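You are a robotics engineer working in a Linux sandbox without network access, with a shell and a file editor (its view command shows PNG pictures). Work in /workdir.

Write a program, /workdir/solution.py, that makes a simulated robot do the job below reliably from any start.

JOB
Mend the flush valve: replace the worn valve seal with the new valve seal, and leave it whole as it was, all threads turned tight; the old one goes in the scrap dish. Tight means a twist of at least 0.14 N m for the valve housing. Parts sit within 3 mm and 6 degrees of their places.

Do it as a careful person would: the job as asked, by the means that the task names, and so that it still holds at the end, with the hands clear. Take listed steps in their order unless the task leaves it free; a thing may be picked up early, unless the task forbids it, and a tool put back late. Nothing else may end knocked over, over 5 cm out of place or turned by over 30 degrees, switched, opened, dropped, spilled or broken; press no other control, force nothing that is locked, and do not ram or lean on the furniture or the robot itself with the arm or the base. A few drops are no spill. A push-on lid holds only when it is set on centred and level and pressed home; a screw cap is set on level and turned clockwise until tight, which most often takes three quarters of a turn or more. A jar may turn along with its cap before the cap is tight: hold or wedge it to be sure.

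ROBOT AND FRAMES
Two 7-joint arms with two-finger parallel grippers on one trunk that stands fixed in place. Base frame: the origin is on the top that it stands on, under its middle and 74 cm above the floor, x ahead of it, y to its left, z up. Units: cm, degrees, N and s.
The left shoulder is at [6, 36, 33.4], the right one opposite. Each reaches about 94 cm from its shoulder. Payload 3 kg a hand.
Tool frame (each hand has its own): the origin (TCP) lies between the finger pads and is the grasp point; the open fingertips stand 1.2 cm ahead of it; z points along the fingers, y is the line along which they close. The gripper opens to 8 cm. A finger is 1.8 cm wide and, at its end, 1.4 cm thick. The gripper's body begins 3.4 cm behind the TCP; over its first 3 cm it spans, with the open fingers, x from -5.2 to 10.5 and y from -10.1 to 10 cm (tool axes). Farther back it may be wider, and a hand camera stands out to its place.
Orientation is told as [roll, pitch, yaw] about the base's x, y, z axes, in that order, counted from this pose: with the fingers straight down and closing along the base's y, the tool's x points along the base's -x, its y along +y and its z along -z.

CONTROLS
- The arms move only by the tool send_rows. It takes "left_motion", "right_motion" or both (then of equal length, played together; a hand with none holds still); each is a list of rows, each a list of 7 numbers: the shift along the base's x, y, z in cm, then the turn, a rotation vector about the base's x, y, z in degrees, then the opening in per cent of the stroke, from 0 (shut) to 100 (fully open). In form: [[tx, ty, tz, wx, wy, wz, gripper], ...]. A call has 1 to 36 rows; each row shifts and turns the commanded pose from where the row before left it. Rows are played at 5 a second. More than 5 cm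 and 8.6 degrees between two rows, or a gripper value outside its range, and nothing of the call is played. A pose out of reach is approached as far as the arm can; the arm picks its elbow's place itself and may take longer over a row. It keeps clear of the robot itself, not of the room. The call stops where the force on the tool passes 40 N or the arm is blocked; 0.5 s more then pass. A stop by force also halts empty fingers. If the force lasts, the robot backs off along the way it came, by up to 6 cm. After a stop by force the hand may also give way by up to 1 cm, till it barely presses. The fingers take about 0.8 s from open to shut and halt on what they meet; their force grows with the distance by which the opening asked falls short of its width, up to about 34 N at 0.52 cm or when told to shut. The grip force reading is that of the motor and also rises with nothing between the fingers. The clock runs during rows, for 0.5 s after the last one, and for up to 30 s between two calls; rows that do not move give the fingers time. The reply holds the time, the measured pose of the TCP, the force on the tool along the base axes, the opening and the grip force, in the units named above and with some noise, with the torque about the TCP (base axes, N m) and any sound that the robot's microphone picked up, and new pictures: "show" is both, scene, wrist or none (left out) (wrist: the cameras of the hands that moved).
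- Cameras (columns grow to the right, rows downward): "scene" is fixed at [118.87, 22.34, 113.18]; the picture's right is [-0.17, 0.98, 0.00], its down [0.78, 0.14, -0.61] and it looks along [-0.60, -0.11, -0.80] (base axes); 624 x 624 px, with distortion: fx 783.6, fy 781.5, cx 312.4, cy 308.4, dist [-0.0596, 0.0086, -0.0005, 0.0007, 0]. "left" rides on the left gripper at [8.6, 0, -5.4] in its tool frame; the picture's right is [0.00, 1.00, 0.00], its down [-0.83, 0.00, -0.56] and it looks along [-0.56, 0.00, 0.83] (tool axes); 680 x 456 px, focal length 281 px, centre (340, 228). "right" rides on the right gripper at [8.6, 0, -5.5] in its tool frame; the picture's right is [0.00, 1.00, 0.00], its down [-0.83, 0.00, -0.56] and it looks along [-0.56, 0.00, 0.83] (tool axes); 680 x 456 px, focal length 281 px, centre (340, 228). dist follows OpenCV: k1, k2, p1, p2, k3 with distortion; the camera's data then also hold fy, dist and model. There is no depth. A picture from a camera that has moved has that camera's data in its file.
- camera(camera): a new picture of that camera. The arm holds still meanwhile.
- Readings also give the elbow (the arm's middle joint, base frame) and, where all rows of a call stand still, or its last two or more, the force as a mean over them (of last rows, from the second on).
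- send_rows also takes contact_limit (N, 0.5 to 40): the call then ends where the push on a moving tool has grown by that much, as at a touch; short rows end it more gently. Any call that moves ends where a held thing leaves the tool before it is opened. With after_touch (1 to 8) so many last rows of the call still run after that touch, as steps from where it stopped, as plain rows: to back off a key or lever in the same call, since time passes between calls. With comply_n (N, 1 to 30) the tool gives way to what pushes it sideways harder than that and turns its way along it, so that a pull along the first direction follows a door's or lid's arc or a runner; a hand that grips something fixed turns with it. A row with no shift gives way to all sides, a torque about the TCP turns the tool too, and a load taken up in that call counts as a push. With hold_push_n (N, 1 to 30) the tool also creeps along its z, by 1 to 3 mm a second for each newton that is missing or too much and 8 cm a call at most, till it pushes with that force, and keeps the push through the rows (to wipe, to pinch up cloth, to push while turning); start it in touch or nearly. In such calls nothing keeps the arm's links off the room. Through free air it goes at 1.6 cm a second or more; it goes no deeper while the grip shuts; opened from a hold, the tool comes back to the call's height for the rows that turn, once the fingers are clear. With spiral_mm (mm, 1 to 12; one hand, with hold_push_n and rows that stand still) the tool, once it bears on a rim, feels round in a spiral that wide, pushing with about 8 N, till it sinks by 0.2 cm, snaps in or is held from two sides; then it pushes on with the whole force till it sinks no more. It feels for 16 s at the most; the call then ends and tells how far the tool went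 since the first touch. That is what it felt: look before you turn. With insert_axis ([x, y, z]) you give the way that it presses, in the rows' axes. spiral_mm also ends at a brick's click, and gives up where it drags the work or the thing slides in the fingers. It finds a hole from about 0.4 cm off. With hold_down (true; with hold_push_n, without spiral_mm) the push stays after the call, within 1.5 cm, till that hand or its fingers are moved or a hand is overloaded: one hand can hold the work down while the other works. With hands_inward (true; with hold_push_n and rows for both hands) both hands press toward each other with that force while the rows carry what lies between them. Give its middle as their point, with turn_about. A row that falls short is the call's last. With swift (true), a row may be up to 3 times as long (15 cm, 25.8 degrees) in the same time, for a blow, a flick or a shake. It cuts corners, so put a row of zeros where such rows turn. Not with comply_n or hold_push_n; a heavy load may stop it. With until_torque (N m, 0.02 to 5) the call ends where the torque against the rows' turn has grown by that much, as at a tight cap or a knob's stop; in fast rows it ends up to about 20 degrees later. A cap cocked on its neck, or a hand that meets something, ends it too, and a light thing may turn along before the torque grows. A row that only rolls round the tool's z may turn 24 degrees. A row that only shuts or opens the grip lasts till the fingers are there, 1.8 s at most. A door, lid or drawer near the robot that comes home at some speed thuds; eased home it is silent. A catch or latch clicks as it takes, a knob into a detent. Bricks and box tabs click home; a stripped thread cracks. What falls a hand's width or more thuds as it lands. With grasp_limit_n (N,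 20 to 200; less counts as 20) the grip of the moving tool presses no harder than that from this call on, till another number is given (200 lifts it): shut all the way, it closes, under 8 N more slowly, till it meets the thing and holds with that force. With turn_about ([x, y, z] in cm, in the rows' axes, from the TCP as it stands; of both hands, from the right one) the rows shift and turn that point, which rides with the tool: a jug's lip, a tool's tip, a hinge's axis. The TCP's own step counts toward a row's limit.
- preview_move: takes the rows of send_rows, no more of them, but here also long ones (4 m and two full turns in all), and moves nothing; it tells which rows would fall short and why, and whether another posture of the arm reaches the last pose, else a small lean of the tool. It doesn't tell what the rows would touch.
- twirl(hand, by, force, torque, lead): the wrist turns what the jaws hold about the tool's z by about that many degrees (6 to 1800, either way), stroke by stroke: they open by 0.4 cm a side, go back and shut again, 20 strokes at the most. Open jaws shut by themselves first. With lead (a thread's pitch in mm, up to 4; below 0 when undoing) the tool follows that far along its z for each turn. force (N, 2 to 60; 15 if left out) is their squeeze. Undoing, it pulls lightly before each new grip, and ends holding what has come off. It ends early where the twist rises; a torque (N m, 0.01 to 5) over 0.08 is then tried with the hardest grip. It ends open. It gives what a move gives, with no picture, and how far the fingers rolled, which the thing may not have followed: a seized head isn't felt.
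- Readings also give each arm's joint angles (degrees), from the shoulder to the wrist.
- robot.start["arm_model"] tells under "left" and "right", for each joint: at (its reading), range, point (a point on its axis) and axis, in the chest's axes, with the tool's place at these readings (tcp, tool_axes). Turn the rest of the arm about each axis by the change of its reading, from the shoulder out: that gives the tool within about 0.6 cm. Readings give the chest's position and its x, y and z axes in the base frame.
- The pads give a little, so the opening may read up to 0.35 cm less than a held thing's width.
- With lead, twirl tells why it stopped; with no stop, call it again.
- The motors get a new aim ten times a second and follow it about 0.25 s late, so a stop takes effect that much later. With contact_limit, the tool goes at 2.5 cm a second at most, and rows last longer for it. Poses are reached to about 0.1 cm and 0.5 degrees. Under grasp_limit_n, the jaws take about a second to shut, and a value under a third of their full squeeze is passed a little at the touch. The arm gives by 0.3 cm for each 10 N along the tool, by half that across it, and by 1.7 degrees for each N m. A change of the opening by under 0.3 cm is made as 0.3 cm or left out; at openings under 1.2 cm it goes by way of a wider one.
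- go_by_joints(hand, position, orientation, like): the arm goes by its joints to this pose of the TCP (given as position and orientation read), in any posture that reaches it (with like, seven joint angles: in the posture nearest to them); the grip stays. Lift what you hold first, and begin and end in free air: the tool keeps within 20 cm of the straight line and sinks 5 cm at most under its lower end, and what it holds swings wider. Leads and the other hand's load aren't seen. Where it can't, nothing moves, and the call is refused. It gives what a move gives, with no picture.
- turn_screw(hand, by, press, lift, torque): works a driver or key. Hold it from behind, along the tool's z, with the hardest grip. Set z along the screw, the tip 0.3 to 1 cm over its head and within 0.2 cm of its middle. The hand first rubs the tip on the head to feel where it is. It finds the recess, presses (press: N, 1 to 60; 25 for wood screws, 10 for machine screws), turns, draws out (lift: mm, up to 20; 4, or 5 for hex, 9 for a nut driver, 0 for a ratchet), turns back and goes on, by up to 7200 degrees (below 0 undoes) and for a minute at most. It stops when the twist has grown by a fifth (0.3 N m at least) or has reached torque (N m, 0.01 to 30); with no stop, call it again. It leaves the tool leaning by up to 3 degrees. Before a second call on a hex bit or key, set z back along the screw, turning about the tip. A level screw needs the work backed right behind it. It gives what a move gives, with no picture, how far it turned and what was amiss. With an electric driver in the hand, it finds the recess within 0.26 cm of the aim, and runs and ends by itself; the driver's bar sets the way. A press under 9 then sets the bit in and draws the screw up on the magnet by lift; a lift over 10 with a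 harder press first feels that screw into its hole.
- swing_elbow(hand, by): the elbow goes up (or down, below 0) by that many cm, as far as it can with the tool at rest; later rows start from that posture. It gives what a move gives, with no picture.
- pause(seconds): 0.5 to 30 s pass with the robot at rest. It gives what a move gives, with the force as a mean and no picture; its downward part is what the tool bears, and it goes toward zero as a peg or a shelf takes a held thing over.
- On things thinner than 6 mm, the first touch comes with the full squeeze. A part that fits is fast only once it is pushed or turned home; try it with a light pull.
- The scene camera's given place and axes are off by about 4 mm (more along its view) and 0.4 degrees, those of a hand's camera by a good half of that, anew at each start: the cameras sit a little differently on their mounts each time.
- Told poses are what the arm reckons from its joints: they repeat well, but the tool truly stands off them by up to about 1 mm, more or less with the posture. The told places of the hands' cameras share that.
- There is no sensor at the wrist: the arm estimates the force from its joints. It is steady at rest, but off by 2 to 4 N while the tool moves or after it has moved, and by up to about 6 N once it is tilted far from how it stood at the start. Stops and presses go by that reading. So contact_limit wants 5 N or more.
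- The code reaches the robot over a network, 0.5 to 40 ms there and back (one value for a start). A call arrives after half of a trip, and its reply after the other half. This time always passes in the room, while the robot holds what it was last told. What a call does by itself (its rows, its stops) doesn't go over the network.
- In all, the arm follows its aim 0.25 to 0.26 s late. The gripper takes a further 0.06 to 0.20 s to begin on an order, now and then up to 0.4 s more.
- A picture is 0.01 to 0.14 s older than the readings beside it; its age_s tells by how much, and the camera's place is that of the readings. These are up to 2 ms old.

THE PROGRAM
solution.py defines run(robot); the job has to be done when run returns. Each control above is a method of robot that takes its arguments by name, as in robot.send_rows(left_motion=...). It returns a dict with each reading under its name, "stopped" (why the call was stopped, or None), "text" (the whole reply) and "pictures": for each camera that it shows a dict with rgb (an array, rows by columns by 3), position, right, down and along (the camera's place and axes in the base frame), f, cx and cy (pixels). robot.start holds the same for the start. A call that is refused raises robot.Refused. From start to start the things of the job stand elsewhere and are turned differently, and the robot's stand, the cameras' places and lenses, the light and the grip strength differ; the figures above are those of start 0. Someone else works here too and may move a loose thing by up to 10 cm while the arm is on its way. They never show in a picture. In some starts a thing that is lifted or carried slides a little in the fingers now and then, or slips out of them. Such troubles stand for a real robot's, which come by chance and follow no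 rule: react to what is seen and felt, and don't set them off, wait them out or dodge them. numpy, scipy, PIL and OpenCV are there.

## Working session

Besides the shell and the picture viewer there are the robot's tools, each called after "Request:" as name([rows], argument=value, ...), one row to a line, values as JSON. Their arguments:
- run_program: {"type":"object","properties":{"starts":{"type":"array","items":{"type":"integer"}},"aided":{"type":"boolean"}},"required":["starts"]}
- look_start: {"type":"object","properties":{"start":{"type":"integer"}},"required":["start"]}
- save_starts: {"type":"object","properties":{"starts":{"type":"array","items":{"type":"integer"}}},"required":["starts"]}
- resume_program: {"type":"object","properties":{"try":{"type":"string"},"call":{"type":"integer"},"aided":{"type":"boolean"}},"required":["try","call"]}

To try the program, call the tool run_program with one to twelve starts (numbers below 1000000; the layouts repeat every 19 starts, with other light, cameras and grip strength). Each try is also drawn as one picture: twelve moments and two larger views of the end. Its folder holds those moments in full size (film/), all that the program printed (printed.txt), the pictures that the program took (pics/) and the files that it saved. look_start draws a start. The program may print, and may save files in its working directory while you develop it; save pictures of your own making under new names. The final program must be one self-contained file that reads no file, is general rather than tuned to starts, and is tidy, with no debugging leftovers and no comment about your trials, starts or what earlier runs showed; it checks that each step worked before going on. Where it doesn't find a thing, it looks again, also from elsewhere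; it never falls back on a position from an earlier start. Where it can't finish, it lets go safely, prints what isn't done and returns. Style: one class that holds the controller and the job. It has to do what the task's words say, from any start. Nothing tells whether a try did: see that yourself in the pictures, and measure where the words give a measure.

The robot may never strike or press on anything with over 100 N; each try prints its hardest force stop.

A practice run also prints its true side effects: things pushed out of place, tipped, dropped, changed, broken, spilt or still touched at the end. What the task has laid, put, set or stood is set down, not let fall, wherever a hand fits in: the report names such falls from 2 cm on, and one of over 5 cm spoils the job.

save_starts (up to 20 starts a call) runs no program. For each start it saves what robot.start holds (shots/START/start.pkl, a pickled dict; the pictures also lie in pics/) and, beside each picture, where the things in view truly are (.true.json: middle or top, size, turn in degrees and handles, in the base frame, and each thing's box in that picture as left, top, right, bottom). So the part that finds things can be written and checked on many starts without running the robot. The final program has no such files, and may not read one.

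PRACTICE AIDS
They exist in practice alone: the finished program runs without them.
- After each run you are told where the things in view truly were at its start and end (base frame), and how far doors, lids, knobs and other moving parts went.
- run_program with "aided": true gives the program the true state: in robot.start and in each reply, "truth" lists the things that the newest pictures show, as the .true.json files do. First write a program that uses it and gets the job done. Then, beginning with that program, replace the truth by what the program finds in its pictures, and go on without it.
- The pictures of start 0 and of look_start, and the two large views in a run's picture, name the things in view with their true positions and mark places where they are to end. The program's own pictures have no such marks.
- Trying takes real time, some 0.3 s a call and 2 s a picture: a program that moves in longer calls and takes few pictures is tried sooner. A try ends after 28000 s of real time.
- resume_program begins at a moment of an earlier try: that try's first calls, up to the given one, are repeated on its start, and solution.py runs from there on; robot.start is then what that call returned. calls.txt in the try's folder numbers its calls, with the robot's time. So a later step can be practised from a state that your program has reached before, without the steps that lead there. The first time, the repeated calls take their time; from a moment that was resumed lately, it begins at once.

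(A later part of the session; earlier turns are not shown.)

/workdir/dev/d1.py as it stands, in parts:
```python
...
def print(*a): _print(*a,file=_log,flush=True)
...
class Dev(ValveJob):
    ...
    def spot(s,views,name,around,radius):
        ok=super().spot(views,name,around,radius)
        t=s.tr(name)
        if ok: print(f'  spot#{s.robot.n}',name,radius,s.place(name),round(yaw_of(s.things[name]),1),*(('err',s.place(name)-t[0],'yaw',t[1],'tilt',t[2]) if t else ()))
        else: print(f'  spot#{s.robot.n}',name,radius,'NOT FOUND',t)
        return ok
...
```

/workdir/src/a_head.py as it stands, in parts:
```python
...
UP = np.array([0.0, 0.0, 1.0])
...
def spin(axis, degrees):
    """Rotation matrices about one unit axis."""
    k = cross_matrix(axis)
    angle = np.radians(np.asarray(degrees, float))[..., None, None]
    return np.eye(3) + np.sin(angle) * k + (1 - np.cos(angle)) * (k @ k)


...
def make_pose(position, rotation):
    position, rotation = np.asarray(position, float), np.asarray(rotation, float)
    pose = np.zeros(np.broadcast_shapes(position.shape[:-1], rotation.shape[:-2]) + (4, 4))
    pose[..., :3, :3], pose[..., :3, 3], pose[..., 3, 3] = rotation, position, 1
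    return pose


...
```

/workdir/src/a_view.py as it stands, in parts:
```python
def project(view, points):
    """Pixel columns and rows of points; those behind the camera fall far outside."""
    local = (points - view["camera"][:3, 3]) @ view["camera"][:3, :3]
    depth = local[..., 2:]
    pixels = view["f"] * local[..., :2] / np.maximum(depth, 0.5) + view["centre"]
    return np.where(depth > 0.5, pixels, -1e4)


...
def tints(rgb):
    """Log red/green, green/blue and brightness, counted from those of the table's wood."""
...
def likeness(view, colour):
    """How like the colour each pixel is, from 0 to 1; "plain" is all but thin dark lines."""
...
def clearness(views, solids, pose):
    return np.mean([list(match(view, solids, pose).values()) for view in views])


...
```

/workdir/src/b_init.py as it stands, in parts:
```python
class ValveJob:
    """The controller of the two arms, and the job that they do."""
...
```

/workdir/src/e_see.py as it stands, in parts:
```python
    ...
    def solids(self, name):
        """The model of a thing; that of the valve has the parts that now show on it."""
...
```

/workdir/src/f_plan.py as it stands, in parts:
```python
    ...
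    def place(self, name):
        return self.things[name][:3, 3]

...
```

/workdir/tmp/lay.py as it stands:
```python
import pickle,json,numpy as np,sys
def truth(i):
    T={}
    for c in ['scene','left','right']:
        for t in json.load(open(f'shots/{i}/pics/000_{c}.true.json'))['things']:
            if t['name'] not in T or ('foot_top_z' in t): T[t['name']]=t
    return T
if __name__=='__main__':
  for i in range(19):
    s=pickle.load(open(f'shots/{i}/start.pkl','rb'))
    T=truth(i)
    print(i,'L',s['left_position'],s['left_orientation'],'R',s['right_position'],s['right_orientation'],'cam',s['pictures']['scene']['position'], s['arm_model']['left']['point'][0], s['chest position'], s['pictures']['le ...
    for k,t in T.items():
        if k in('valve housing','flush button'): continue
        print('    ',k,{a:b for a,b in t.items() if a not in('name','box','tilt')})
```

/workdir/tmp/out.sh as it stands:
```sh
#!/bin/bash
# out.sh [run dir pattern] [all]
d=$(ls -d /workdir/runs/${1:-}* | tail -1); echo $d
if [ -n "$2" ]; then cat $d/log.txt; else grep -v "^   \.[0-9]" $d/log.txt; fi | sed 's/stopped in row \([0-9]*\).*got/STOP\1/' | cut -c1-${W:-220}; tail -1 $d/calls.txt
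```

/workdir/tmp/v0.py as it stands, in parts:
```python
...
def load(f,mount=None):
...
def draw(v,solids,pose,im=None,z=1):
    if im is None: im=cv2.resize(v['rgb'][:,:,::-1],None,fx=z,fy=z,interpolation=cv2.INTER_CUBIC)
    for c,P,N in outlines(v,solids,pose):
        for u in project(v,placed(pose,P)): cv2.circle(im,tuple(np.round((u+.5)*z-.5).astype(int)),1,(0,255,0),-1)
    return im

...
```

Request:
run_program(starts=[16,1], aided=true)

```text
start 16: the program ran to its end; ended at 343 s after 195 calls; force stops 1, the hardest at 57 N; side effects: none; picture: runs/024_start16/film.png
truly, at the start (base frame, cm): valve base middle [49.8, -15.3, 6.9], turned 46.0 degrees; new valve seal middle [39.6, -35.1, 1.1], turned 62.0 degrees; valve housing middle [49.8, -15.3, 7.3], turned 46.0 degrees; flush button middle [49.8, -15.3, 13.4], turned 46.0 degrees; scrap dish top [46.8, 24.8, 0.4], turned -105.0 degrees; spares tray middle [39.6, -35.1, 0.6], turned 62.0 degrees; scrap dish middle [46.8, 24.8, 1.1], turned 75.0 degrees; valve leaflet middle [22.7, 5.3, 13.3], turned 97.0 degrees
truly, at the end (base frame, cm): valve base middle [51.6, -15.3, 6.9], turned 62.0 degrees; new valve seal middle [39.6, -35.1, 1.1], turned 62.0 degrees; valve plunger middle [60.1, -45.1, 3.2], turned 1.0 degrees; valve float middle [60.1, -45.1, 1.8], turned 0.0 degrees; valve housing middle [44.9, 6.0, 5.1], turned 35.0 degrees; flush button middle [57.0, 3.1, 1.0], turned 60.0 degrees; worn valve seal middle [51.6, -15.3, 10.0], turned 66.0 degrees; scrap dish top [46.8, 24.8, 0.4], turned -105.0 degrees; spares tray middle [39.6, -35.1, 0.6], turned 62.0 degrees; valve leaflet middle [22.7, 5.3, 13.3], turned 97.0 degrees; scrap dish middle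 [46.8, 24.8, 1.1], turned 75.0 degrees
pull the worn seal off meError(f"the {hand} hand was stopped on its way: {stopped}")
RuntimeError: the right hand was stopped on its way: stopped in row 4 (right hand): the force on the tool passed its limit at 57 N (the readings are from after the stop) (hand on the other arm); the commanded pose is now the measured one

start 1: the program ran to its end; ended at 391 s after 230 calls; force stops 0; side effects: fv worn is still touched; picture: runs/024_start1/film.png
truly, at the start (base frame, cm): valve base middle [34.0, -1.1, 6.9], turned 23.0 degrees; new valve seal middle [20.2, -15.6, 1.1], turned 16.0 degrees; valve housing middle [34.0, -1.1, 7.3], turned 23.0 degrees; flush button middle [34.0, -1.1, 13.4], turned 23.0 degrees; scrap dish top [59.7, 22.8, 0.4], turned -121.0 degrees; scrap dish middle [59.7, 22.8, 1.1], turned 59.0 degrees; valve leaflet middle [25.1, 22.1, 13.3], turned 32.0 degrees
truly, at the end (base frame, cm): valve base middle [34.9, -1.7, 6.9], turned 28.0 degrees; new valve seal middle [20.2, -15.6, 1.1], turned 16.0 degrees; valve plunger middle [39.2, -15.1, 3.2], turned 104.0 degrees; valve float middle [39.2, -15.1, 1.8], turned 104.0 degrees; valve housing middle [35.8, -26.7, 5.1], turned 51.0 degrees; flush button middle [48.0, -15.2, 1.0], turned -15.0 degrees; worn valve seal middle [34.9, -1.6, 38.7], turned 31.0 degrees; scrap dish top [59.7, 22.8, 0.4], turned -121.0 degrees; valve leaflet middle [25.1, 22.1, 13.3], turned 32.0 degrees; spares tray middle [20.2, -15.6, 0.6], turned 16.0 degrees
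solution.py:661: UserWarning: Gimbal lock detected. Setting third angle to zero since it is not possible to uniquely determine all angles.
  self.change_posture(option)
lay the worn seal in the scrap dish  line 1446, in f
    r=getattr(s.r,k)(**a); s.n+=1; s.upd(r)
           ~~~~~~~~~~~~^^
Refused: it found no way there; nothing moved
```

```bash
cd /workdir; tmp/out.sh 024_start16 | head -70; tmp/out.sh 024_start16 all | grep -A60 "STEP 4" | grep -v "^ *File\|^    [a-z~^ ]" | head -40
```

```text
/workdir/runs/024_start16
STEP 0 look over the table call 0 t 0.0
  spot#17 valve 55 [ 49.78 -15.34   0.  ] 46.5 err [-0.02 -0.04  0.  ] yaw 46.0 tilt 0
  spot#17 seal 55 [ 39.61 -35.13   0.4 ] 0.0 err [ 0.01 -0.03  0.  ] yaw 62.0 tilt 0
  spot#17 dish 55 [46.68 24.82  0.  ] 75.4 err [-0.12  0.02  0.  ] yaw 75.0 tilt 0
STEP 1 pull the button off call 17 t 35.9
  spot#19 valve 2 [ 49.65 -15.15   0.  ] 46.4 err [-0.15  0.15  0.  ] yaw 46.0 tilt 0
  spot#22 valve 2 [ 49.72 -15.19   0.  ] 45.9 err [-0.08  0.11  0.  ] yaw 46.0 tilt 0
  spot#29 valve 2 [ 49.84 -15.36   0.  ] 46.0 err [0.14 0.04 0.  ] yaw 46.0 tilt 0
  learn#36 button [ 49.79 -15.43  17.08] up [-0. -0.] err [ 0.09 -0.03 -0.02] yaw 46 46.0 tilt 0
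  check#42 button [57.03  3.04 11.99] up [ 0. -0.] err [ 0.03 -0.06 -0.01] yaw 60 60.0 tilt 0
  spot#48 button 2 [57.14  3.06  0.  ] 60.1 err [ 0.14 -0.04  0.  ] yaw 60.0 tilt 0
STEP 2 unscrew the housing call 48 t 100.1
  spot#50 valve 2 [ 49.86 -15.31   0.  ] 45.8 err [0.16 0.09 0.  ] yaw 46.0 tilt 0
  spot#53 valve 2 [ 49.83 -15.37   0.  ] 45.8 err [0.13 0.03 0.  ] yaw 46.0 tilt 0
  spot#65 valve 2 [ 49.91 -15.41   0.  ] 46.4 err [ 0.11 -0.01  0.  ] yaw 46.0 tilt 0
  spot#73 valve 2 [ 50.14 -15.45   0.  ] 47.6 err [ 0.14 -0.05  0.  ] yaw 47.0 tilt 0
  spot#81 valve 2 [ 50.32 -15.46   0.  ] 48.1 err [0.12 0.04 0.  ] yaw 48.0 tilt 0
  spot#89 valve 2 [ 50.6  -15.44   0.  ] 49.7 err [ 0.1  -0.04  0.  ] yaw 49.0 tilt 0
  spot#97 valve 2 [ 50.68 -15.43   0.  ] 50.5 err [ 0.08 -0.03  0.  ] yaw 50.0 tilt 0
  spot#106 valve 2 [ 50.85 -15.31   0.  ] 50.8 err [ 0.05 -0.01  0.  ] yaw 51.0 tilt 0
  spot#114 valve 2 [ 51.01 -15.2    0.  ] 51.7 err [0.11 0.   0.  ] yaw 51.0 tilt 0
  spot#123 valve 2 [ 51.2  -15.13   0.  ] 52.9 err [ 0.1  -0.03  0.  ] yaw 53.0 tilt 0
  spot#131 valve 2 [ 51.21 -15.14   0.  ] 53.0 err [ 0.01 -0.04  0.  ] yaw 53.0 tilt 0
  learn#134 housing [ 51.23 -15.06   2.8 ] up [-0.  0.] err [0.03 0.04 0.  ] yaw 53 133.0 tilt 0
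  POSTURE left [ 42.1  26.5   7.7  90.4  -3.4  63.4 -39.6] -> [ -49.   46.   91.  133.  -54.   63. -113.]
  check#141 housing [44.91  6.   11.96] up [ 0.02 -0.  ] err [ 0.01 -0.1  -0.04] yaw -45 35.0 tilt 0
  spot#147 housing 2 [45.07  5.95  0.  ] -45.1 err [ 0.17 -0.05  0.  ] yaw 35.0 tilt 0
STEP 3 lift the plunger off call 147 t 246.0
  POSTURE left [ -49.9   45.1   91.6  134.   -54.6   61.5 -112.7] -> [-54. -37.  -3. 135.  -2.  82. -41.]
  spot#152 valve 2 [ 51.16 -15.12   0.  ] 53.2 err [-0.04 -0.02  0.  ] yaw 53.0 tilt 0
  spot#155 valve 2 [ 51.15 -15.1    0.  ] 53.1 err [-0.05 -0.    0.  ] yaw 53.0 tilt 0
  learn#160 plunger [ 51.09 -15.08   4.8 ] up [-0.  0.] err [-0.01  0.02 -0.  ] yaw 53 53.0 tilt 1
  check#163 plunger [ 60.01 -44.99  11.99] up [-0.   -0.01] err [ 0.01  0.11 -0.01] yaw 0 0.0 tilt 1
  spot#169 plunger 2 [ 60.06 -45.08   0.  ] 0.1 err [-0.04  0.02  0.  ] yaw 1.0 tilt 0
STEP 4 pull the worn seal off call 169 t 285.7
  spot#173 valve 2 [ 51.21 -15.32   0.  ] 52.9 err [ 0.01 -0.12  0.  ] yaw 53.0 tilt 0
  spot#176 valve 2 [ 51.28 -15.36   0.  ] 53.2 err [ 0.08 -0.16  0.  ] yaw 53.0 tilt 0
  spot#184 valve 2 [ 50.85 -15.16   0.  ] 62.6 err [-0.45  0.24  0.  ] yaw 60.0 tilt 0
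Traceback (most recent call last):
  File "solution.py", line 1491, in run
    try: step()
         ~~~~^^
  File "solution.py", line 1267, in pull_worn_seal
    self.move(holder, holder_poses(self.place("valve"), azimuth, height)[1], 1.5)
    ~~~~~~~~~^^^^^^^^^^^^^^^^^^^^^^^^^^^^^^^^^^^^^^^^^^^^^^^^^^^^^^^^^^^^^^^^^^^^
  File "solution.py", line 621, in move
    self.glide(hand, line(self.aim[hand], pose, step))
    ~~~~~~~~~~^^^^^^^^^^^^^^^^^^^^^^^^^^^^^^^^^^^^^^^^
  File "solution.py", line 618, in glide
    raise RuntimeError(f"the {hand} hand was stopped on its way: {stopped}")
RuntimeError: the right hand was stopped on its way: stopped in row 4 (right hand): the force on the tool passed its limit at 57 N (the readings are from after the stop) (hand on the other arm); the commanded pose is now

195 342.9 s camera
STEP 4 pull the worn seal off call 169 t 285.7
   .170 290s r 18  p[25.06, -66.03, 45.99] o[0.4, -0.1, 0.2] f[-0.5, 1.2, -0.5] tz-0.09 w3.4 
   .171 299s l 36  p[50.88, -14.7, 46.14] o[-0.1, 45.0, 134.9] f[-1.2, -1.6, 3.6] tz0.26 w7.2 
   .172 301s l 7  p[50.9, -14.71, 22.51] o[-0.1, 45.1, 134.8] f[-0.2, -0.7, 1.6] tz0.2 w7.2 
  spot#173 valve 2 [ 51.21 -15.32   0.  ] 52.9 err [ 0.01 -0.12  0.  ] yaw 53.0 tilt 0
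   .174 303s l 2  p[50.8, -14.78, 22.47] o[-0.1, 45.1, 134.8] f[0.1, 0.4, 1.3] tz0.1 w6.5 
   .175 304s l 4  p[50.84, -15.03, 16.9] o[0.0, 44.9, 135.0] f[-2.1, 0.0, 1.2] tz0.33 w6.5 
  spot#176 valve 2 [ 51.28 -15.36   0.  ] 53.2 err [ 0.08 -0.16  0.  ] yaw 53.0 tilt 0
   .177 305s l 3  p[50.86, -15.0, 15.72] o[0.0, 44.8, 134.9] f[0.3, -1.2, 2.5] tz0.09 w6.5 
   .178 311s l 24 {'contact_limit': 8} p[50.88, -14.98, 5.61] o[-0.1, 45.3, 134.9] f[-0.6, -1.8, 3.4] tz0.39 w6.5 
   .179 312s l 4 {'contact_limit': 7} p[50.93, -15.0, 4.9] o[0.0, 44.8, 135.0] f[-0.5, -1.7, 1.5] tz0.33 w6.5 
   .180 313s l 2  p[50.94, -15.02, 4.93] o[-0.1, 44.9, 135.0] f[0.0, -2.5, 4.6] tz0.25 w4.25 
   .181 318s r 22  p[59.62, -23.59, 22.03] o[-94.2, 89.8, -139.0] f[0.1, -1.1, 1.9] tz0.25 w3.4 
   .182 319s r 2  p[59.62, -23.59, 22.03] o[-93.4, 89.8, -138.2] f[0.1, -1.1, 1.9] tz0.26 w2.8 
   .183 321s r 6  p[59.75, -23.83, 12.54] o[-100.1, 89.8, -144.9] f[0.2, -0.6, 0.2] tz0.18 w2.8 
  spot#184 valve 2 [ 50.85 -15.16   0.  ] 62.6 err [-0.45  0.24  0.  ] yaw 60.0 tilt 0
   .185 323s r 5  p[54.25, -18.63, 12.56] o[81.7, 89.7, 36.4] f[0.0, -0.8, 0.0] tz0.17 w2.8 
   .186 325s r 11 {'contact_limit': 8} p[51.18, -15.49, 12.6] o[-2.8, 90.0, -47.9] f[0.3, 0.0, 0.6] tz0.26 w2.8 
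   .187 326s r 2  p[51.2, -15.46, 12.6] o[1.9, 90.0, -43.2] f[1.2, 1.6, 1.4] tz0.3 w0.75 
   .188 334s l 33  p[50.9, -15.05, 11.07] o[0.0, 44.8, 135.0] f[-1.7, 0.1, -6.1] tz0.16 w4.25 
   .189 335s l 4  p[50.86, -15.03, 10.88] o[0.0, 45.0, 135.0] f[-1.5, -1.7, 4.0] tz0.11 w4.25 
   .190 336s l 2  p[50.86, -15.02, 10.88] o[0.0, 45.0, 135.0] f[-1.5, -2.3, 4.3] tz0.15 w4.25 
   .191 342s r 2  p[51.24, -15.42, 12.54] o[39.2, 90.0, -5.9] f[1.4, 1.3, -3.3] tz0.16 w1.55 
   .192 343s r 9  p[52.58, -16.31, 12.81] o[170.7, 88.7, 126.9] f[1.2, 0.0, 0.0] tz0.14 w1.55 stopped in row 4 (right hand): the force on the tool passed its limit at 57 N (the readings are from after the stop) (hand on 
Traceback (most recent call last):
RuntimeError: the right hand was stopped on its way: stopped in row 4 (right hand): the force on the tool passed its limit at 57 N (the readings are from after the stop) (hand on the other arm); the commanded pose is now

195 342.9 s camera
```

View /workdir/runs/024_start16/film.png

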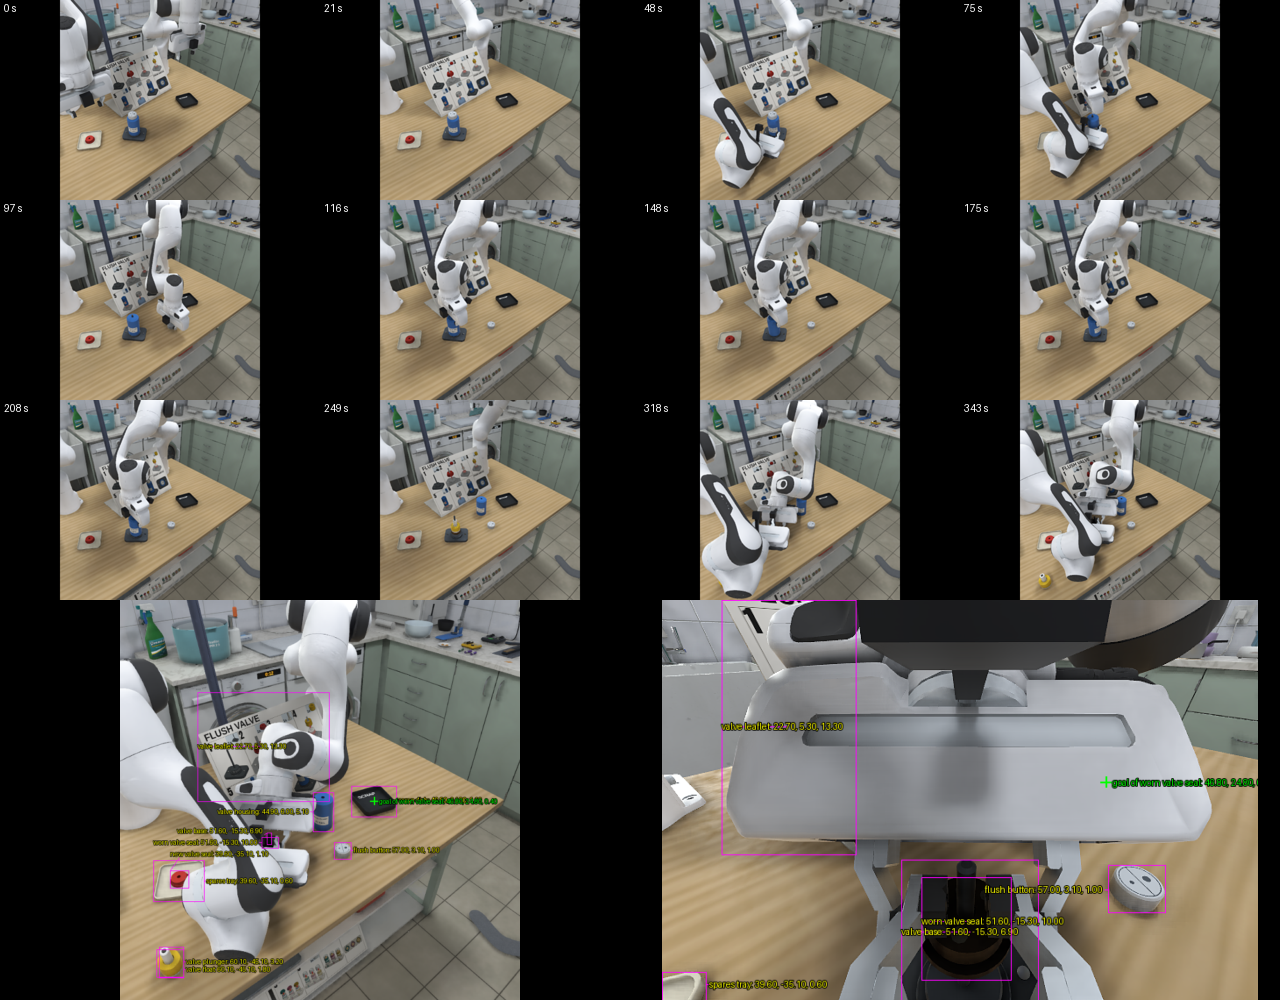

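```bash
cd /workdir; cat dev/e8.py dev/e9.py dev/e10.py | grep -v "^from\|^import" | cut -c1-220; tmp/out.sh 024_start1/ all | grep -A36 "STEP 4" | grep -v "^ *File\|^    [a-z~^ ]" | tail -28
```

```text
def run(robot):
    x=X(robot); h='right'; o='left'
    x.grip={'left':100,'right':0}
    V=np.array([49.8,-15.2,0]); N=dict(tag=None)
    f=np.array([np.cos(np.radians(80)),np.sin(np.radians(80)),0])
    x.move(o,V+8*f+[0,0,12.6],side(-100,90),g=30,v=2); x.look(o,'j1')
    x.move(o,V+.5*f+[0,0,12.6],side(-100,90),v=.5,contact_limit=5)
    x.jaw(o,0,grasp_limit_n=200,tag='jaw'); x.look(o,'j2')
    for i in range(11):
        r=x.send(h,[[0,0,.2,0,0,0,0]]*2+[[0]*7,[0]*7,[0]*7]); print('      o',r['left_position'],r['left_force'])
        if r['stopped']: break
    x.look(h,'j5'); brief(x,'base','worn')
def run(robot):
    x=X(robot); h='right'; o='left'
    x.grip={'left':0,'right':0}
    V=np.array([49.8,-15.0,0]); N=dict(tag=None)
    f=np.array([np.cos(np.radians(80)),np.sin(np.radians(80)),0])
    x.move(h,x.pos(h)+[0,0,1.1],v=.3)
    x.send(h,[[0,0,-.2,0,0,0,0]]+[[0]*7]*2)
    x.jaw(o,30,tag='jaw'); x.move(o,V+6*f+[0,0,12.6],v=1,contact_limit=8);x.move(o,V+6*f+[0,0,7],v=1.5); x.look(o,'k0'); brief(x,'base','worn')
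    V=np.array(x.truth['valve base']['centre'])*[1,1,0]
    x.move(o,V+.5*f+[0,0,7],v=.5,contact_limit=6); x.jaw(o,0,tag='jaw')
    for i in range(12):
        r=x.send(h,[[0,0,.25,0,0,0,0]]*2+[[0]*7]*2)
        if r['stopped']: break
    x.look(h,'k1');x.look(o,'k2'); brief(x,'base','worn')
    x.jaw(o,60); x.move(o,V+12*f+[0,0,9],v=2,**N); x.move(o,V+12*f+[0,0,30],**N); x.move(o,[50,45,35],tilted(80),**N)
    D=np.array([46.8,24.8,0])
    x.move(h,D-.5*f+[0,0,20]); x.look(h,'k3');x.move(h,D-.5*f+[0,0,5],v=2);x.move(h,D-.5*f+[0,0,1],v=.2,contact_limit=5); x.look(h,'k4'); x.look('scene','k5'); brief(x,'worn','dish')
    x.jaw(h,70); x.move(h,D-.5*f+[0,0,20],v=2); x.look(h,'k6'); brief(x,'worn','dish')
    S=np.array([39.6,-35.1,0]); R=tilted(0)
    x.move(h,[50,0,30],tilted(-60),**N); x.move(h,S+[0,0,25],R,**N); x.move(h,S+[0,0,8],R,g=80,**N); x.look(h,'k7')
    x.move(h,S+[0,0,1.75],v=.5,contact_limit=5); x.jaw(h,0,grasp_limit_n=200,tag='jaw'); x.look(h,'k8')
    x.move(h,S+[0,0,20],**N); x.look(h,'k9'); brief(x,'new')
    x.move(h,V+[0,0,20],R); x.look(h,'k10'); brief(x,'new','base')
def run(robot):
    x=X(robot); h='right'; o='left'
    x.grip={'left':60,'right':0}
    N=dict(tag=None)
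    x.look(h,'l0'); brief(x,'base','new')
    off=np.array(x.truth['new valve seal']['centre'])-x.pos(h); off[2]=0
    for d in [0.5,0.35,0.25,0.15,0.0]:
        V=np.array(x.truth['valve base']['centre'])*[1,1,0]
        print('=== offset',d,off)
        x.move(h,V-off+[0,d,16],v=2,**N)
        x.move(h,V-off+[0,d,16],v=2)
        r=x.move(h,V-off+[0,d,13.5],v=.3,contact_limit=16)
        x.send(h,[[0]*7]*3)
        x.look(h,'l_%d'%(d*100)); brief(x,'base','new')
        if not r['stopped']: break
        x.move(h,x.pos(h)+[0,0,1.5],v=1)
        x.look(h,'l_%db'%(d*100)); brief(x,'base','new')
        off=np.array(x.truth['new valve seal']['centre'])-x.pos(h); off[2]=0cat: /workdir/runs/024_start1/v213.pkl/log.txt: Not a directory
tail: cannot open '/workdir/runs/024_start1/v213.pkl/calls.txt' for reading: Not a directory
```

View /workdir/runs/024_start1/film.png

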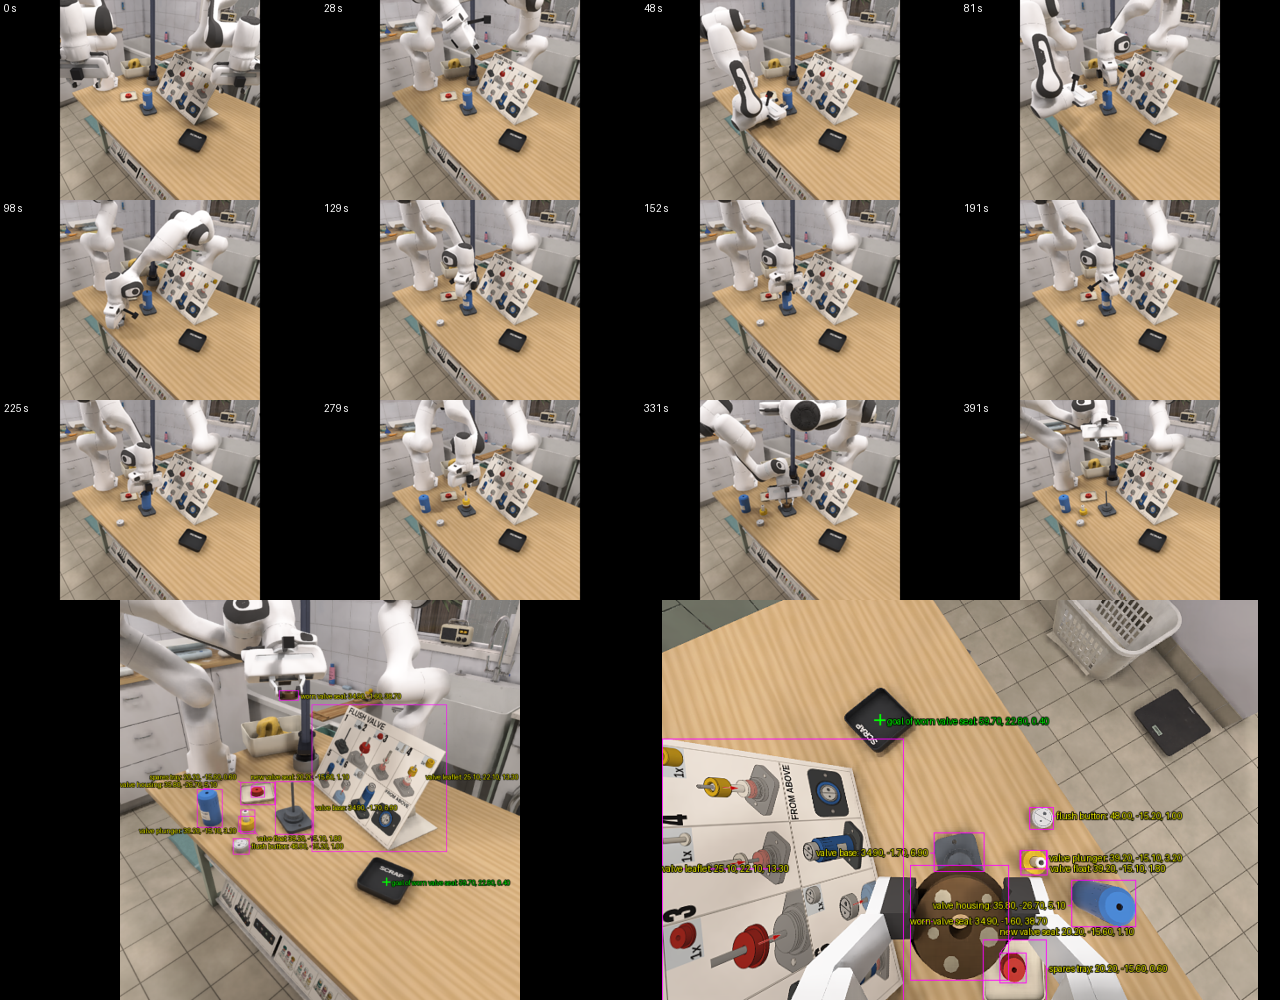

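```bash
cd /workdir; cat > tmp/out.sh <<'EOF'
#!/bin/bash
# out.sh run_dir_name [from step] [all]
d=/workdir/runs/$1; f=$d/log.txt
awk -v s="STEP ${2:-0} " 'index($0,s)==1{p=1} p' $f | grep -v "^  File\|^    [a-z~^ ]\|^Traceback" | { if [ -n "$3" ]; then cat; else grep -v "^   \.[0-9]"; fi; } | sed 's/stopped in row \([0-9]*\).*got/STOP\1/; s/, /,/g; s/  */ /g' | cut -c1-${W:-200}; tail -1 $d/calls.txt
EOF
tmp/out.sh 024_start1 4 all | tail -36; grep -n "POSTURE" runs/024_start1/log.txt; cat dev/e7.py | cut -c1-200
```

```text
 .196 328s l 4 p[25.08,65.92,57.99] o[-0.1,0.0,30.1] f[0.7,0.5,0.4] tz-0.2 w5.74 
 .197 331s l 0 {'hand': 'left','position': [46.838306328378465,1.249584627758785,58.0],'orientation': [-14.999999999999973,90.0,0.0],'like': [9.840652289005268,31.1296095754237,15.424660942131093,66.9
 .198 334s l 10 p[46.8,1.34,22.06] o[-20.1,90.0,-5.0] f[0.9,-1.0,0.3] tz0.02 w5.74 
 .199 335s l 2 p[46.8,1.35,22.06] o[-5.8,90.0,9.3] f[0.9,-0.9,0.5] tz0.04 w2.74 
 .200 337s l 6 p[47.61,1.69,12.63] o[-47.9,90.0,-32.9] f[1.3,-1.6,0.8] tz-0.18 w2.74 
 spot#201 valve 2 [34.96 -1.62 0. ] 29.3 err [-0.14 -0.02 0. ] yaw 30.0 tilt 0
 .202 339s l 6 p[39.74,-0.33,12.57] o[-24.3,90.0,-9.3] f[1.3,-1.3,0.7] tz-0.13 w2.74 
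 .203 342s l 12 {'contact_limit': 8} p[35.34,-1.54,12.6] o[-16.4,90.0,-1.4] f[2.3,-1.5,-0.3] tz-0.21 w2.74 
 .204 343s l 2 p[35.34,-1.52,12.59] o[-2.0,90.0,13.1] f[2.0,-0.7,-0.4] tz-0.22 w0.72 
 .205 350s r 33 p[35.54,-1.52,11.06] o[0.4,45.4,-164.9] f[0.1,-1.4,-12.9] tz-0.14 w3.61 
 .206 352s r 5 p[35.47,-1.47,10.84] o[0.4,45.5,-164.9] f[0.2,-3.0,3.7] tz-0.13 w3.61 
 .207 353s r 3 p[35.48,-1.47,10.84] o[0.4,45.4,-164.9] f[-0.1,-2.7,3.1] tz-0.12 w3.61 
 .208 354s r 2 p[35.48,-1.47,10.83] o[0.4,45.4,-164.9] f[0.0,-2.7,2.8] tz-0.14 w3.61 
 .209 355s l 2 p[35.18,-1.54,12.64] o[-9.7,89.5,5.4] f[1.3,-0.4,-1.5] tz-0.31 w2.47 
 .210 358s l 9 p[46.55,1.51,12.55] o[32.4,90.0,47.5] f[0.6,-2.1,0.7] tz-0.15 w2.62 
 .211 358s l 2 p[46.55,1.5,12.56] o[16.3,90.0,31.4] f[0.8,-2.1,0.6] tz-0.14 w2.62 
 .212 360s l 4 p[46.49,1.49,7.02] o[35.7,90.0,50.8] f[1.8,-2.7,1.1] tz-0.38 w2.62 
 spot#213 valve 2 [34.98 -1.67 0. ] 28.5 err [0.08 0.03 0. ] yaw 29.0 tilt 0
 .214 361s l 5 p[39.75,-0.45,6.98] o[8.0,90.0,23.1] f[1.3,-1.5,0.4] tz-0.06 w2.62 
 .215 364s l 12 {'contact_limit': 8} p[35.35,-1.56,7.0] o[39.0,90.0,53.6] f[2.6,-1.1,0.1] tz0.07 w2.62 
 .216 365s l 2 p[35.35,-1.54,7.01] o[34.4,90.0,48.9] f[2.7,-0.6,0.4] tz0.05 w0.72 
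 .217 373s r 36 p[35.41,-1.46,17.75] o[0.4,45.3,-164.9] f[-1.1,-1.3,-0.9] tz-0.06 w3.61 
 .218 374s r 1 p[35.41,-1.46,17.75] o[0.4,45.3,-164.8] f[-1.1,-1.3,-0.9] tz-0.06 w3.61 
 .219 375s r 2 p[35.41,-1.46,17.75] o[0.4,45.3,-164.9] f[-1.2,-1.3,-0.8] tz-0.05 w3.61 
 .220 376s l 2 p[35.36,-1.56,7.0] o[129.3,90.0,143.9] f[2.0,-1.6,1.0] tz-0.05 w2.62 
 .221 378s l 9 p[46.56,1.5,6.98] o[27.1,90.0,42.1] f[0.5,-1.4,0.3] tz-0.22 w2.62 
 .222 380s r 3 p[35.45,-1.51,20.34] o[0.4,45.3,-164.9] f[0.2,-0.4,-0.2] tz-0.1 w3.61 
 .223 380s l 2 p[46.55,1.48,7.0] o[13.8,90.0,28.8] f[0.4,-1.4,0.2] tz-0.24 w2.62 
 .224 383s l 9 p[46.61,1.41,19.01] o[14.9,90.0,30.1] f[0.3,-1.2,-0.7] tz-0.14 w2.62 
STEP 5 lay the worn seal in the scrap dish call 224 t 382.7
 .225 389s l 28 p[24.9,66.0,45.97] o[0.1,0.0,15.0] f[1.8,0.3,-0.4] tz-0.01 w2.62 
 POSTURE right [ -51.6 34.4 104.4 155.4 -108.2 54.7 -60.9] -> [26. 60. 22. 64. 32. 56. 79.]
 .226 391s r 6 p[35.47,-1.45,40.01] o[0.4,45.3,-164.8] f[-0.7,-0.9,0.5] tz-0.04 w3.61 
Refused: it found no way there; nothing moved

229 390.8 s camera
155:  POSTURE right [ 12.6 -16.   36.2 141.9  12.   51.5  10. ] -> [-37. -55.  61. 165.  54.  63.   7.]
187:  POSTURE right [ -15.5  -16.1   50.7  155.9   22.9   36.9 -104.1] -> [ -57.   39.  111.  157. -105.   57.  -65.]
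199:  POSTURE left [-47.5 -37.4  -7.5 134.4  -4.5  82.8 -22.7] -> [ 15.  50.  10.  80.  45. 124.  39.]
231:  POSTURE right [ -51.6   34.4  104.4  155.4 -108.2   54.7  -60.9] -> [26. 60. 22. 64. 32. 56. 79.]
247:    print('  POSTURE',o['hand'],s.joints(o['hand']),'->',np.round(o['trace'][0])); super().change_posture(o)
def run(robot):
    x=X(robot); h='right'; o='left'
    x.grip={'left':100,'right':0}
    V=np.array([49.8,-15.2,0]); N=dict(tag=None)
    P=np.array([66,-8,0.])
    x.move(h,P+[0,0,26],tilted(30),**N); x.move(h,P+[0,0,10],v=2,**N); x.move(h,P+[0,0,8],v=.2,contact_limit=5,**N)
    x.jaw(h,100); x.move(h,P+[0,0,22],**N)
    x.move(h,V+[0,0,20],tilted(80),g=40,**N)
    x.move(h,V+[0,0,10.9],v=1,contact_limit=6,**N); x.jaw(h,0,grasp_limit_n=20)
    x.move(h,V+[0,0,22],v=1,**N)
    P=np.array([66,-22,0.])
    x.move(h,P+[0,0,22],**N); x.move(h,P+[0,0,7.5],v=2,**N); x.move(h,P+[0,0,5.5],v=.2,contact_limit=5,**N)
    x.jaw(h,50); x.move(h,P+[0,0,20],**N)
    f=np.array([np.cos(np.radians(80)),np.sin(np.radians(80)),0])
    R=side(80,45)
    x.move(h,V-8*f+[0,0,20],tilted(-10),**N); x.move(h,V-8*f+[0,0,20],tilted(-100)); x.move(h,V-.5*f+[0,0,17],R,g=75); x.look(h,'j0')
    x.move(h,V-.5*f+[0,0,4.9],R,v=.5,contact_limit=5)
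    x.jaw(h,0,grasp_limit_n=60,tag='jaw')
    x.move(o,V+8*f+[0,0,8.5],side(-100,90),g=30,v=2); x.look(o,'j1')
    x.move(o,V+.5*f+[0,0,8.5],side(-100,90),v=.5,contact_limit=5)
    x.jaw(o,0,grasp_limit_n=200,tag='jaw'); x.look(o,'j2'); x.look(h,'j3'); x.look('scene','j4')
    for i in range(14):
        r=x.send(h,[[0,0,.15,0,0,0,0],[0]*7,[0]*7,[0]*7]); print('      o',r['left_position'],r['left_force'])
        if 'pop' in r['text']: break
    x.look(h,'j5'); brief(x,'base','worn')
    x.jaw(o,30); x.move(o,V+10*f+[0,0,8.5],v=2); x.look(o,'j6');brief(x,'base','worn')
    for i in range(4):
        x.move(h,x.pos(h)+[0,0,1.],v=.5,settle=3); x.look(o,'j7'); brief(x,'base','worn')
    if x.truth['valve base']['foot_top_z'][0]<.2:
        x.move(h,V-.5*f+[0,0,17],v=1); x.look(h,'j8'); x.look(o,'j9'); brief(x,'base','worn')
```

```bash
cd /workdir; cat > tmp/vw.py <<'EOF'
import sys,pickle,cv2,numpy as np
# vw.py out cols run:n[:x0,y0,x1,y1] ...
ims=[]
for a in sys.argv[3:]:
    p=a.split(':'); v=pickle.load(open(f'runs/{p[0]}/v{int(p[1]):03d}.pkl','rb')); im=v['rgb'][:,:,::-1]
    if len(p)>2:
        x0,y0,x1,y1=map(int,p[2].split(',')); im=im[y0:y1,x0:x1]
    im=cv2.resize(im,(600,int(600*im.shape[0]/im.shape[1])),interpolation=cv2.INTER_CUBIC).copy()
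    cv2.putText(im,a,(5,15),0,.5,(0,255,0),1); ims.append(im)
c=int(sys.argv[2]); H=max(i.shape[0] for i in ims)
ims=[np.pad(i,((0,H-i.shape[0]),(0,0),(0,0))) for i in ims]
while len(ims)%c: ims.append(ims[0]*0)
cv2.imwrite(sys.argv[1],np.vstack([np.hstack(ims[i:i+c]) for i in range(0,len(ims),c)]))
EOF
tmp/out.sh 024_start1 4 all | head -20; python tmp/vw.py tmp/a.png 2 024_start1:201:220,150,460,400 024_start1:213:220,100,460,350 024_start16:184:220,150,460,400 024_start16:176:220,150,460,400
```

```text
STEP 4 pull the worn seal off call 184 t 304.6
 POSTURE right [ -15.5 -16.1 50.7 155.9 22.9 36.9 -104.1] -> [ -57. 39. 111. 157. -105. 57. -65.]
 .185 308s r 11 p[39.2,-15.03,58.09] o[0.3,-1.1,119.5] f[1.2,-0.7,-1.0] tz-0.02 w3.34 
 .186 312s r 0 {'hand': 'right','position': [34.76908752158509,-1.984352804796018,58.0],'orientation': [0.0,45.0,-165.00000000000003],'like': [-63.41513192852134,50.13187164610064,147.63522572876062,1
 .187 315s r 10 p[34.71,-1.99,22.43] o[-0.4,45.2,-165.1] f[-1.4,-0.9,0.4] tz0.02 w3.34 
 spot#188 valve 2 [35.02 -2. 0. ] 29.7 err [-0.18 -0.1 0. ] yaw 29.0 tilt 0
 .189 316s r 2 p[34.71,-1.99,22.43] o[-0.4,45.2,-165.1] f[-1.4,-0.8,0.5] tz0.03 w6.42 
 .190 318s r 4 p[34.63,-2.17,16.79] o[-0.1,45.0,-165.0] f[-1.1,-1.2,-0.5] tz0.12 w6.42 
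 spot#191 valve 2 [36. -1.42 0. ] 29.6 err [0.8 0.48 0. ] yaw 29.0 tilt 0
 .192 319s r 3 p[35.47,-1.53,15.79] o[-0.1,44.9,-165.0] f[-0.8,-1.3,0.6] tz0.06 w6.42 
 .193 324s r 24 {'contact_limit': 8} p[35.52,-1.57,5.4] o[-0.1,44.9,-165.0] f[-2.7,0.0,1.1] tz-0.1 w6.42 
 .194 325s r 3 {'contact_limit': 7} p[35.5,-1.43,4.93] o[-0.1,44.9,-165.0] f[-0.7,-0.2,0.0] tz-0.05 w6.42 
 .195 327s r 2 p[35.49,-1.5,4.9] o[0.3,45.3,-164.9] f[-0.3,-1.4,0.8] tz-0.03 w4.22 
 POSTURE left [-47.5 -37.4 -7.5 134.4 -4.5 82.8 -22.7] -> [ 15. 50. 10. 80. 45. 124. 39.]
 .196 328s l 4 p[25.08,65.92,57.99] o[-0.1,0.0,30.1] f[0.7,0.5,0.4] tz-0.2 w5.74 
 .197 331s l 0 {'hand': 'left','position': [46.838306328378465,1.249584627758785,58.0],'orientation': [-14.999999999999973,90.0,0.0],'like': [9.840652289005268,31.1296095754237,15.424660942131093,66.9
 .198 334s l 10 p[46.8,1.34,22.06] o[-20.1,90.0,-5.0] f[0.9,-1.0,0.3] tz0.02 w5.74 
 .199 335s l 2 p[46.8,1.35,22.06] o[-5.8,90.0,9.3] f[0.9,-0.9,0.5] tz0.04 w2.74 
 .200 337s l 6 p[47.61,1.69,12.63] o[-47.9,90.0,-32.9] f[1.3,-1.6,0.8] tz-0.18 w2.74 
 spot#201 valve 2 [34.96 -1.62 0. ] 29.3 err [-0.14 -0.02 0. ] yaw 30.0 tilt 0
```

View /workdir/tmp/a.png

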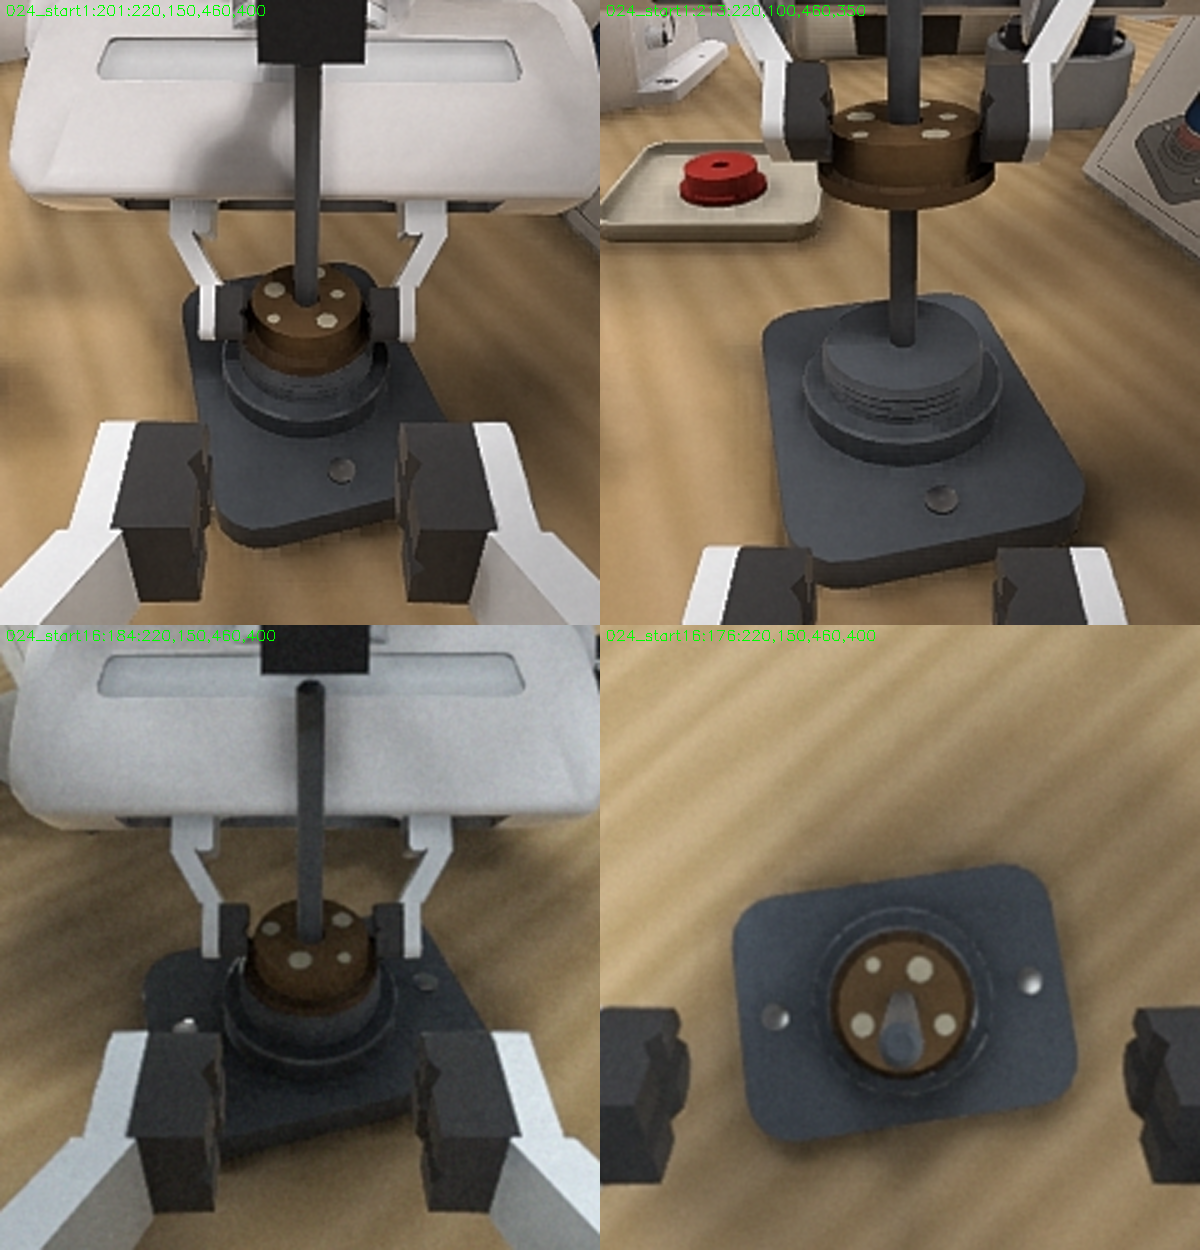

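```bash
cd /workdir; cat > tmp/v1.py <<'EOF'
import types
exec(open('tmp/v0.py').read())
exec(''.join(open(f).read() for f in sorted(glob.glob('src/[b-y]_*.py'))))
TRUE={"valve":"valve base","seal":"new valve seal","worn seal":"worn valve seal","plunger":"valve plunger","housing":"valve housing","button":"flush button","dish":"scrap dish"}
def vload(run,n):
    v=pickle.load(open(f'runs/{run}/v{n:03d}.pkl','rb')); v['tint']=tints(v['rgb'])
    j=ValveJob.__new__(ValveJob); j.things=dict(v['things']); j.stack=v['stack']; j.loads=v['loads']; j.reading={v['hand']+'_gripper_width':v['width']}
    return j,v
def tpose(v,name):
    t=v['truth'][TRUE[name]]; return make_pose([*t['centre'][:2],t['foot_top_z'][0]],spin(UP,t['yaw']))
def crop(im,c,r,z=1):
    x,y=(np.array(c)*z).astype(int); r=int(r*z); return np.pad(im,((r,r),(r,r),(0,0)))[max(y,0):max(y,0)+2*r,max(x,0):max(x,0)+2*r]
EOF
cat > tmp/t1.py <<'EOF'
exec(open('tmp/v1.py').read())
ims=[]
for run,n in (('024_start1',191),('024_start1',188),('024_start16',184)):
    j,v=vload(run,n); j.spot([v],'valve',j.place('valve'),2); p=j.things['valve']; print(p[:3,3]-tpose(v,'valve')[:3,3],clearness([v],j.solids('valve'),p))
    im=draw(v,j.solids('valve'),p,z=2); c=project(v,p[:3,3]); ims.append(np.vstack([crop(im,c,100,2),crop(cv2.resize(np.uint8(likeness(v,'slate')*255),None,fx=2,fy=2)[...,None].repeat(3,2),c,100,2)]))
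cv2.imwrite('tmp/a.png',np.hstack(ims))
EOF
python tmp/t1.py
```

```text
[0.8  0.48 0.  ] 0.46117622
[-0.18 -0.1   0.  ] 0.9377024
[-0.45  0.24  0.  ] 0.64580595
```

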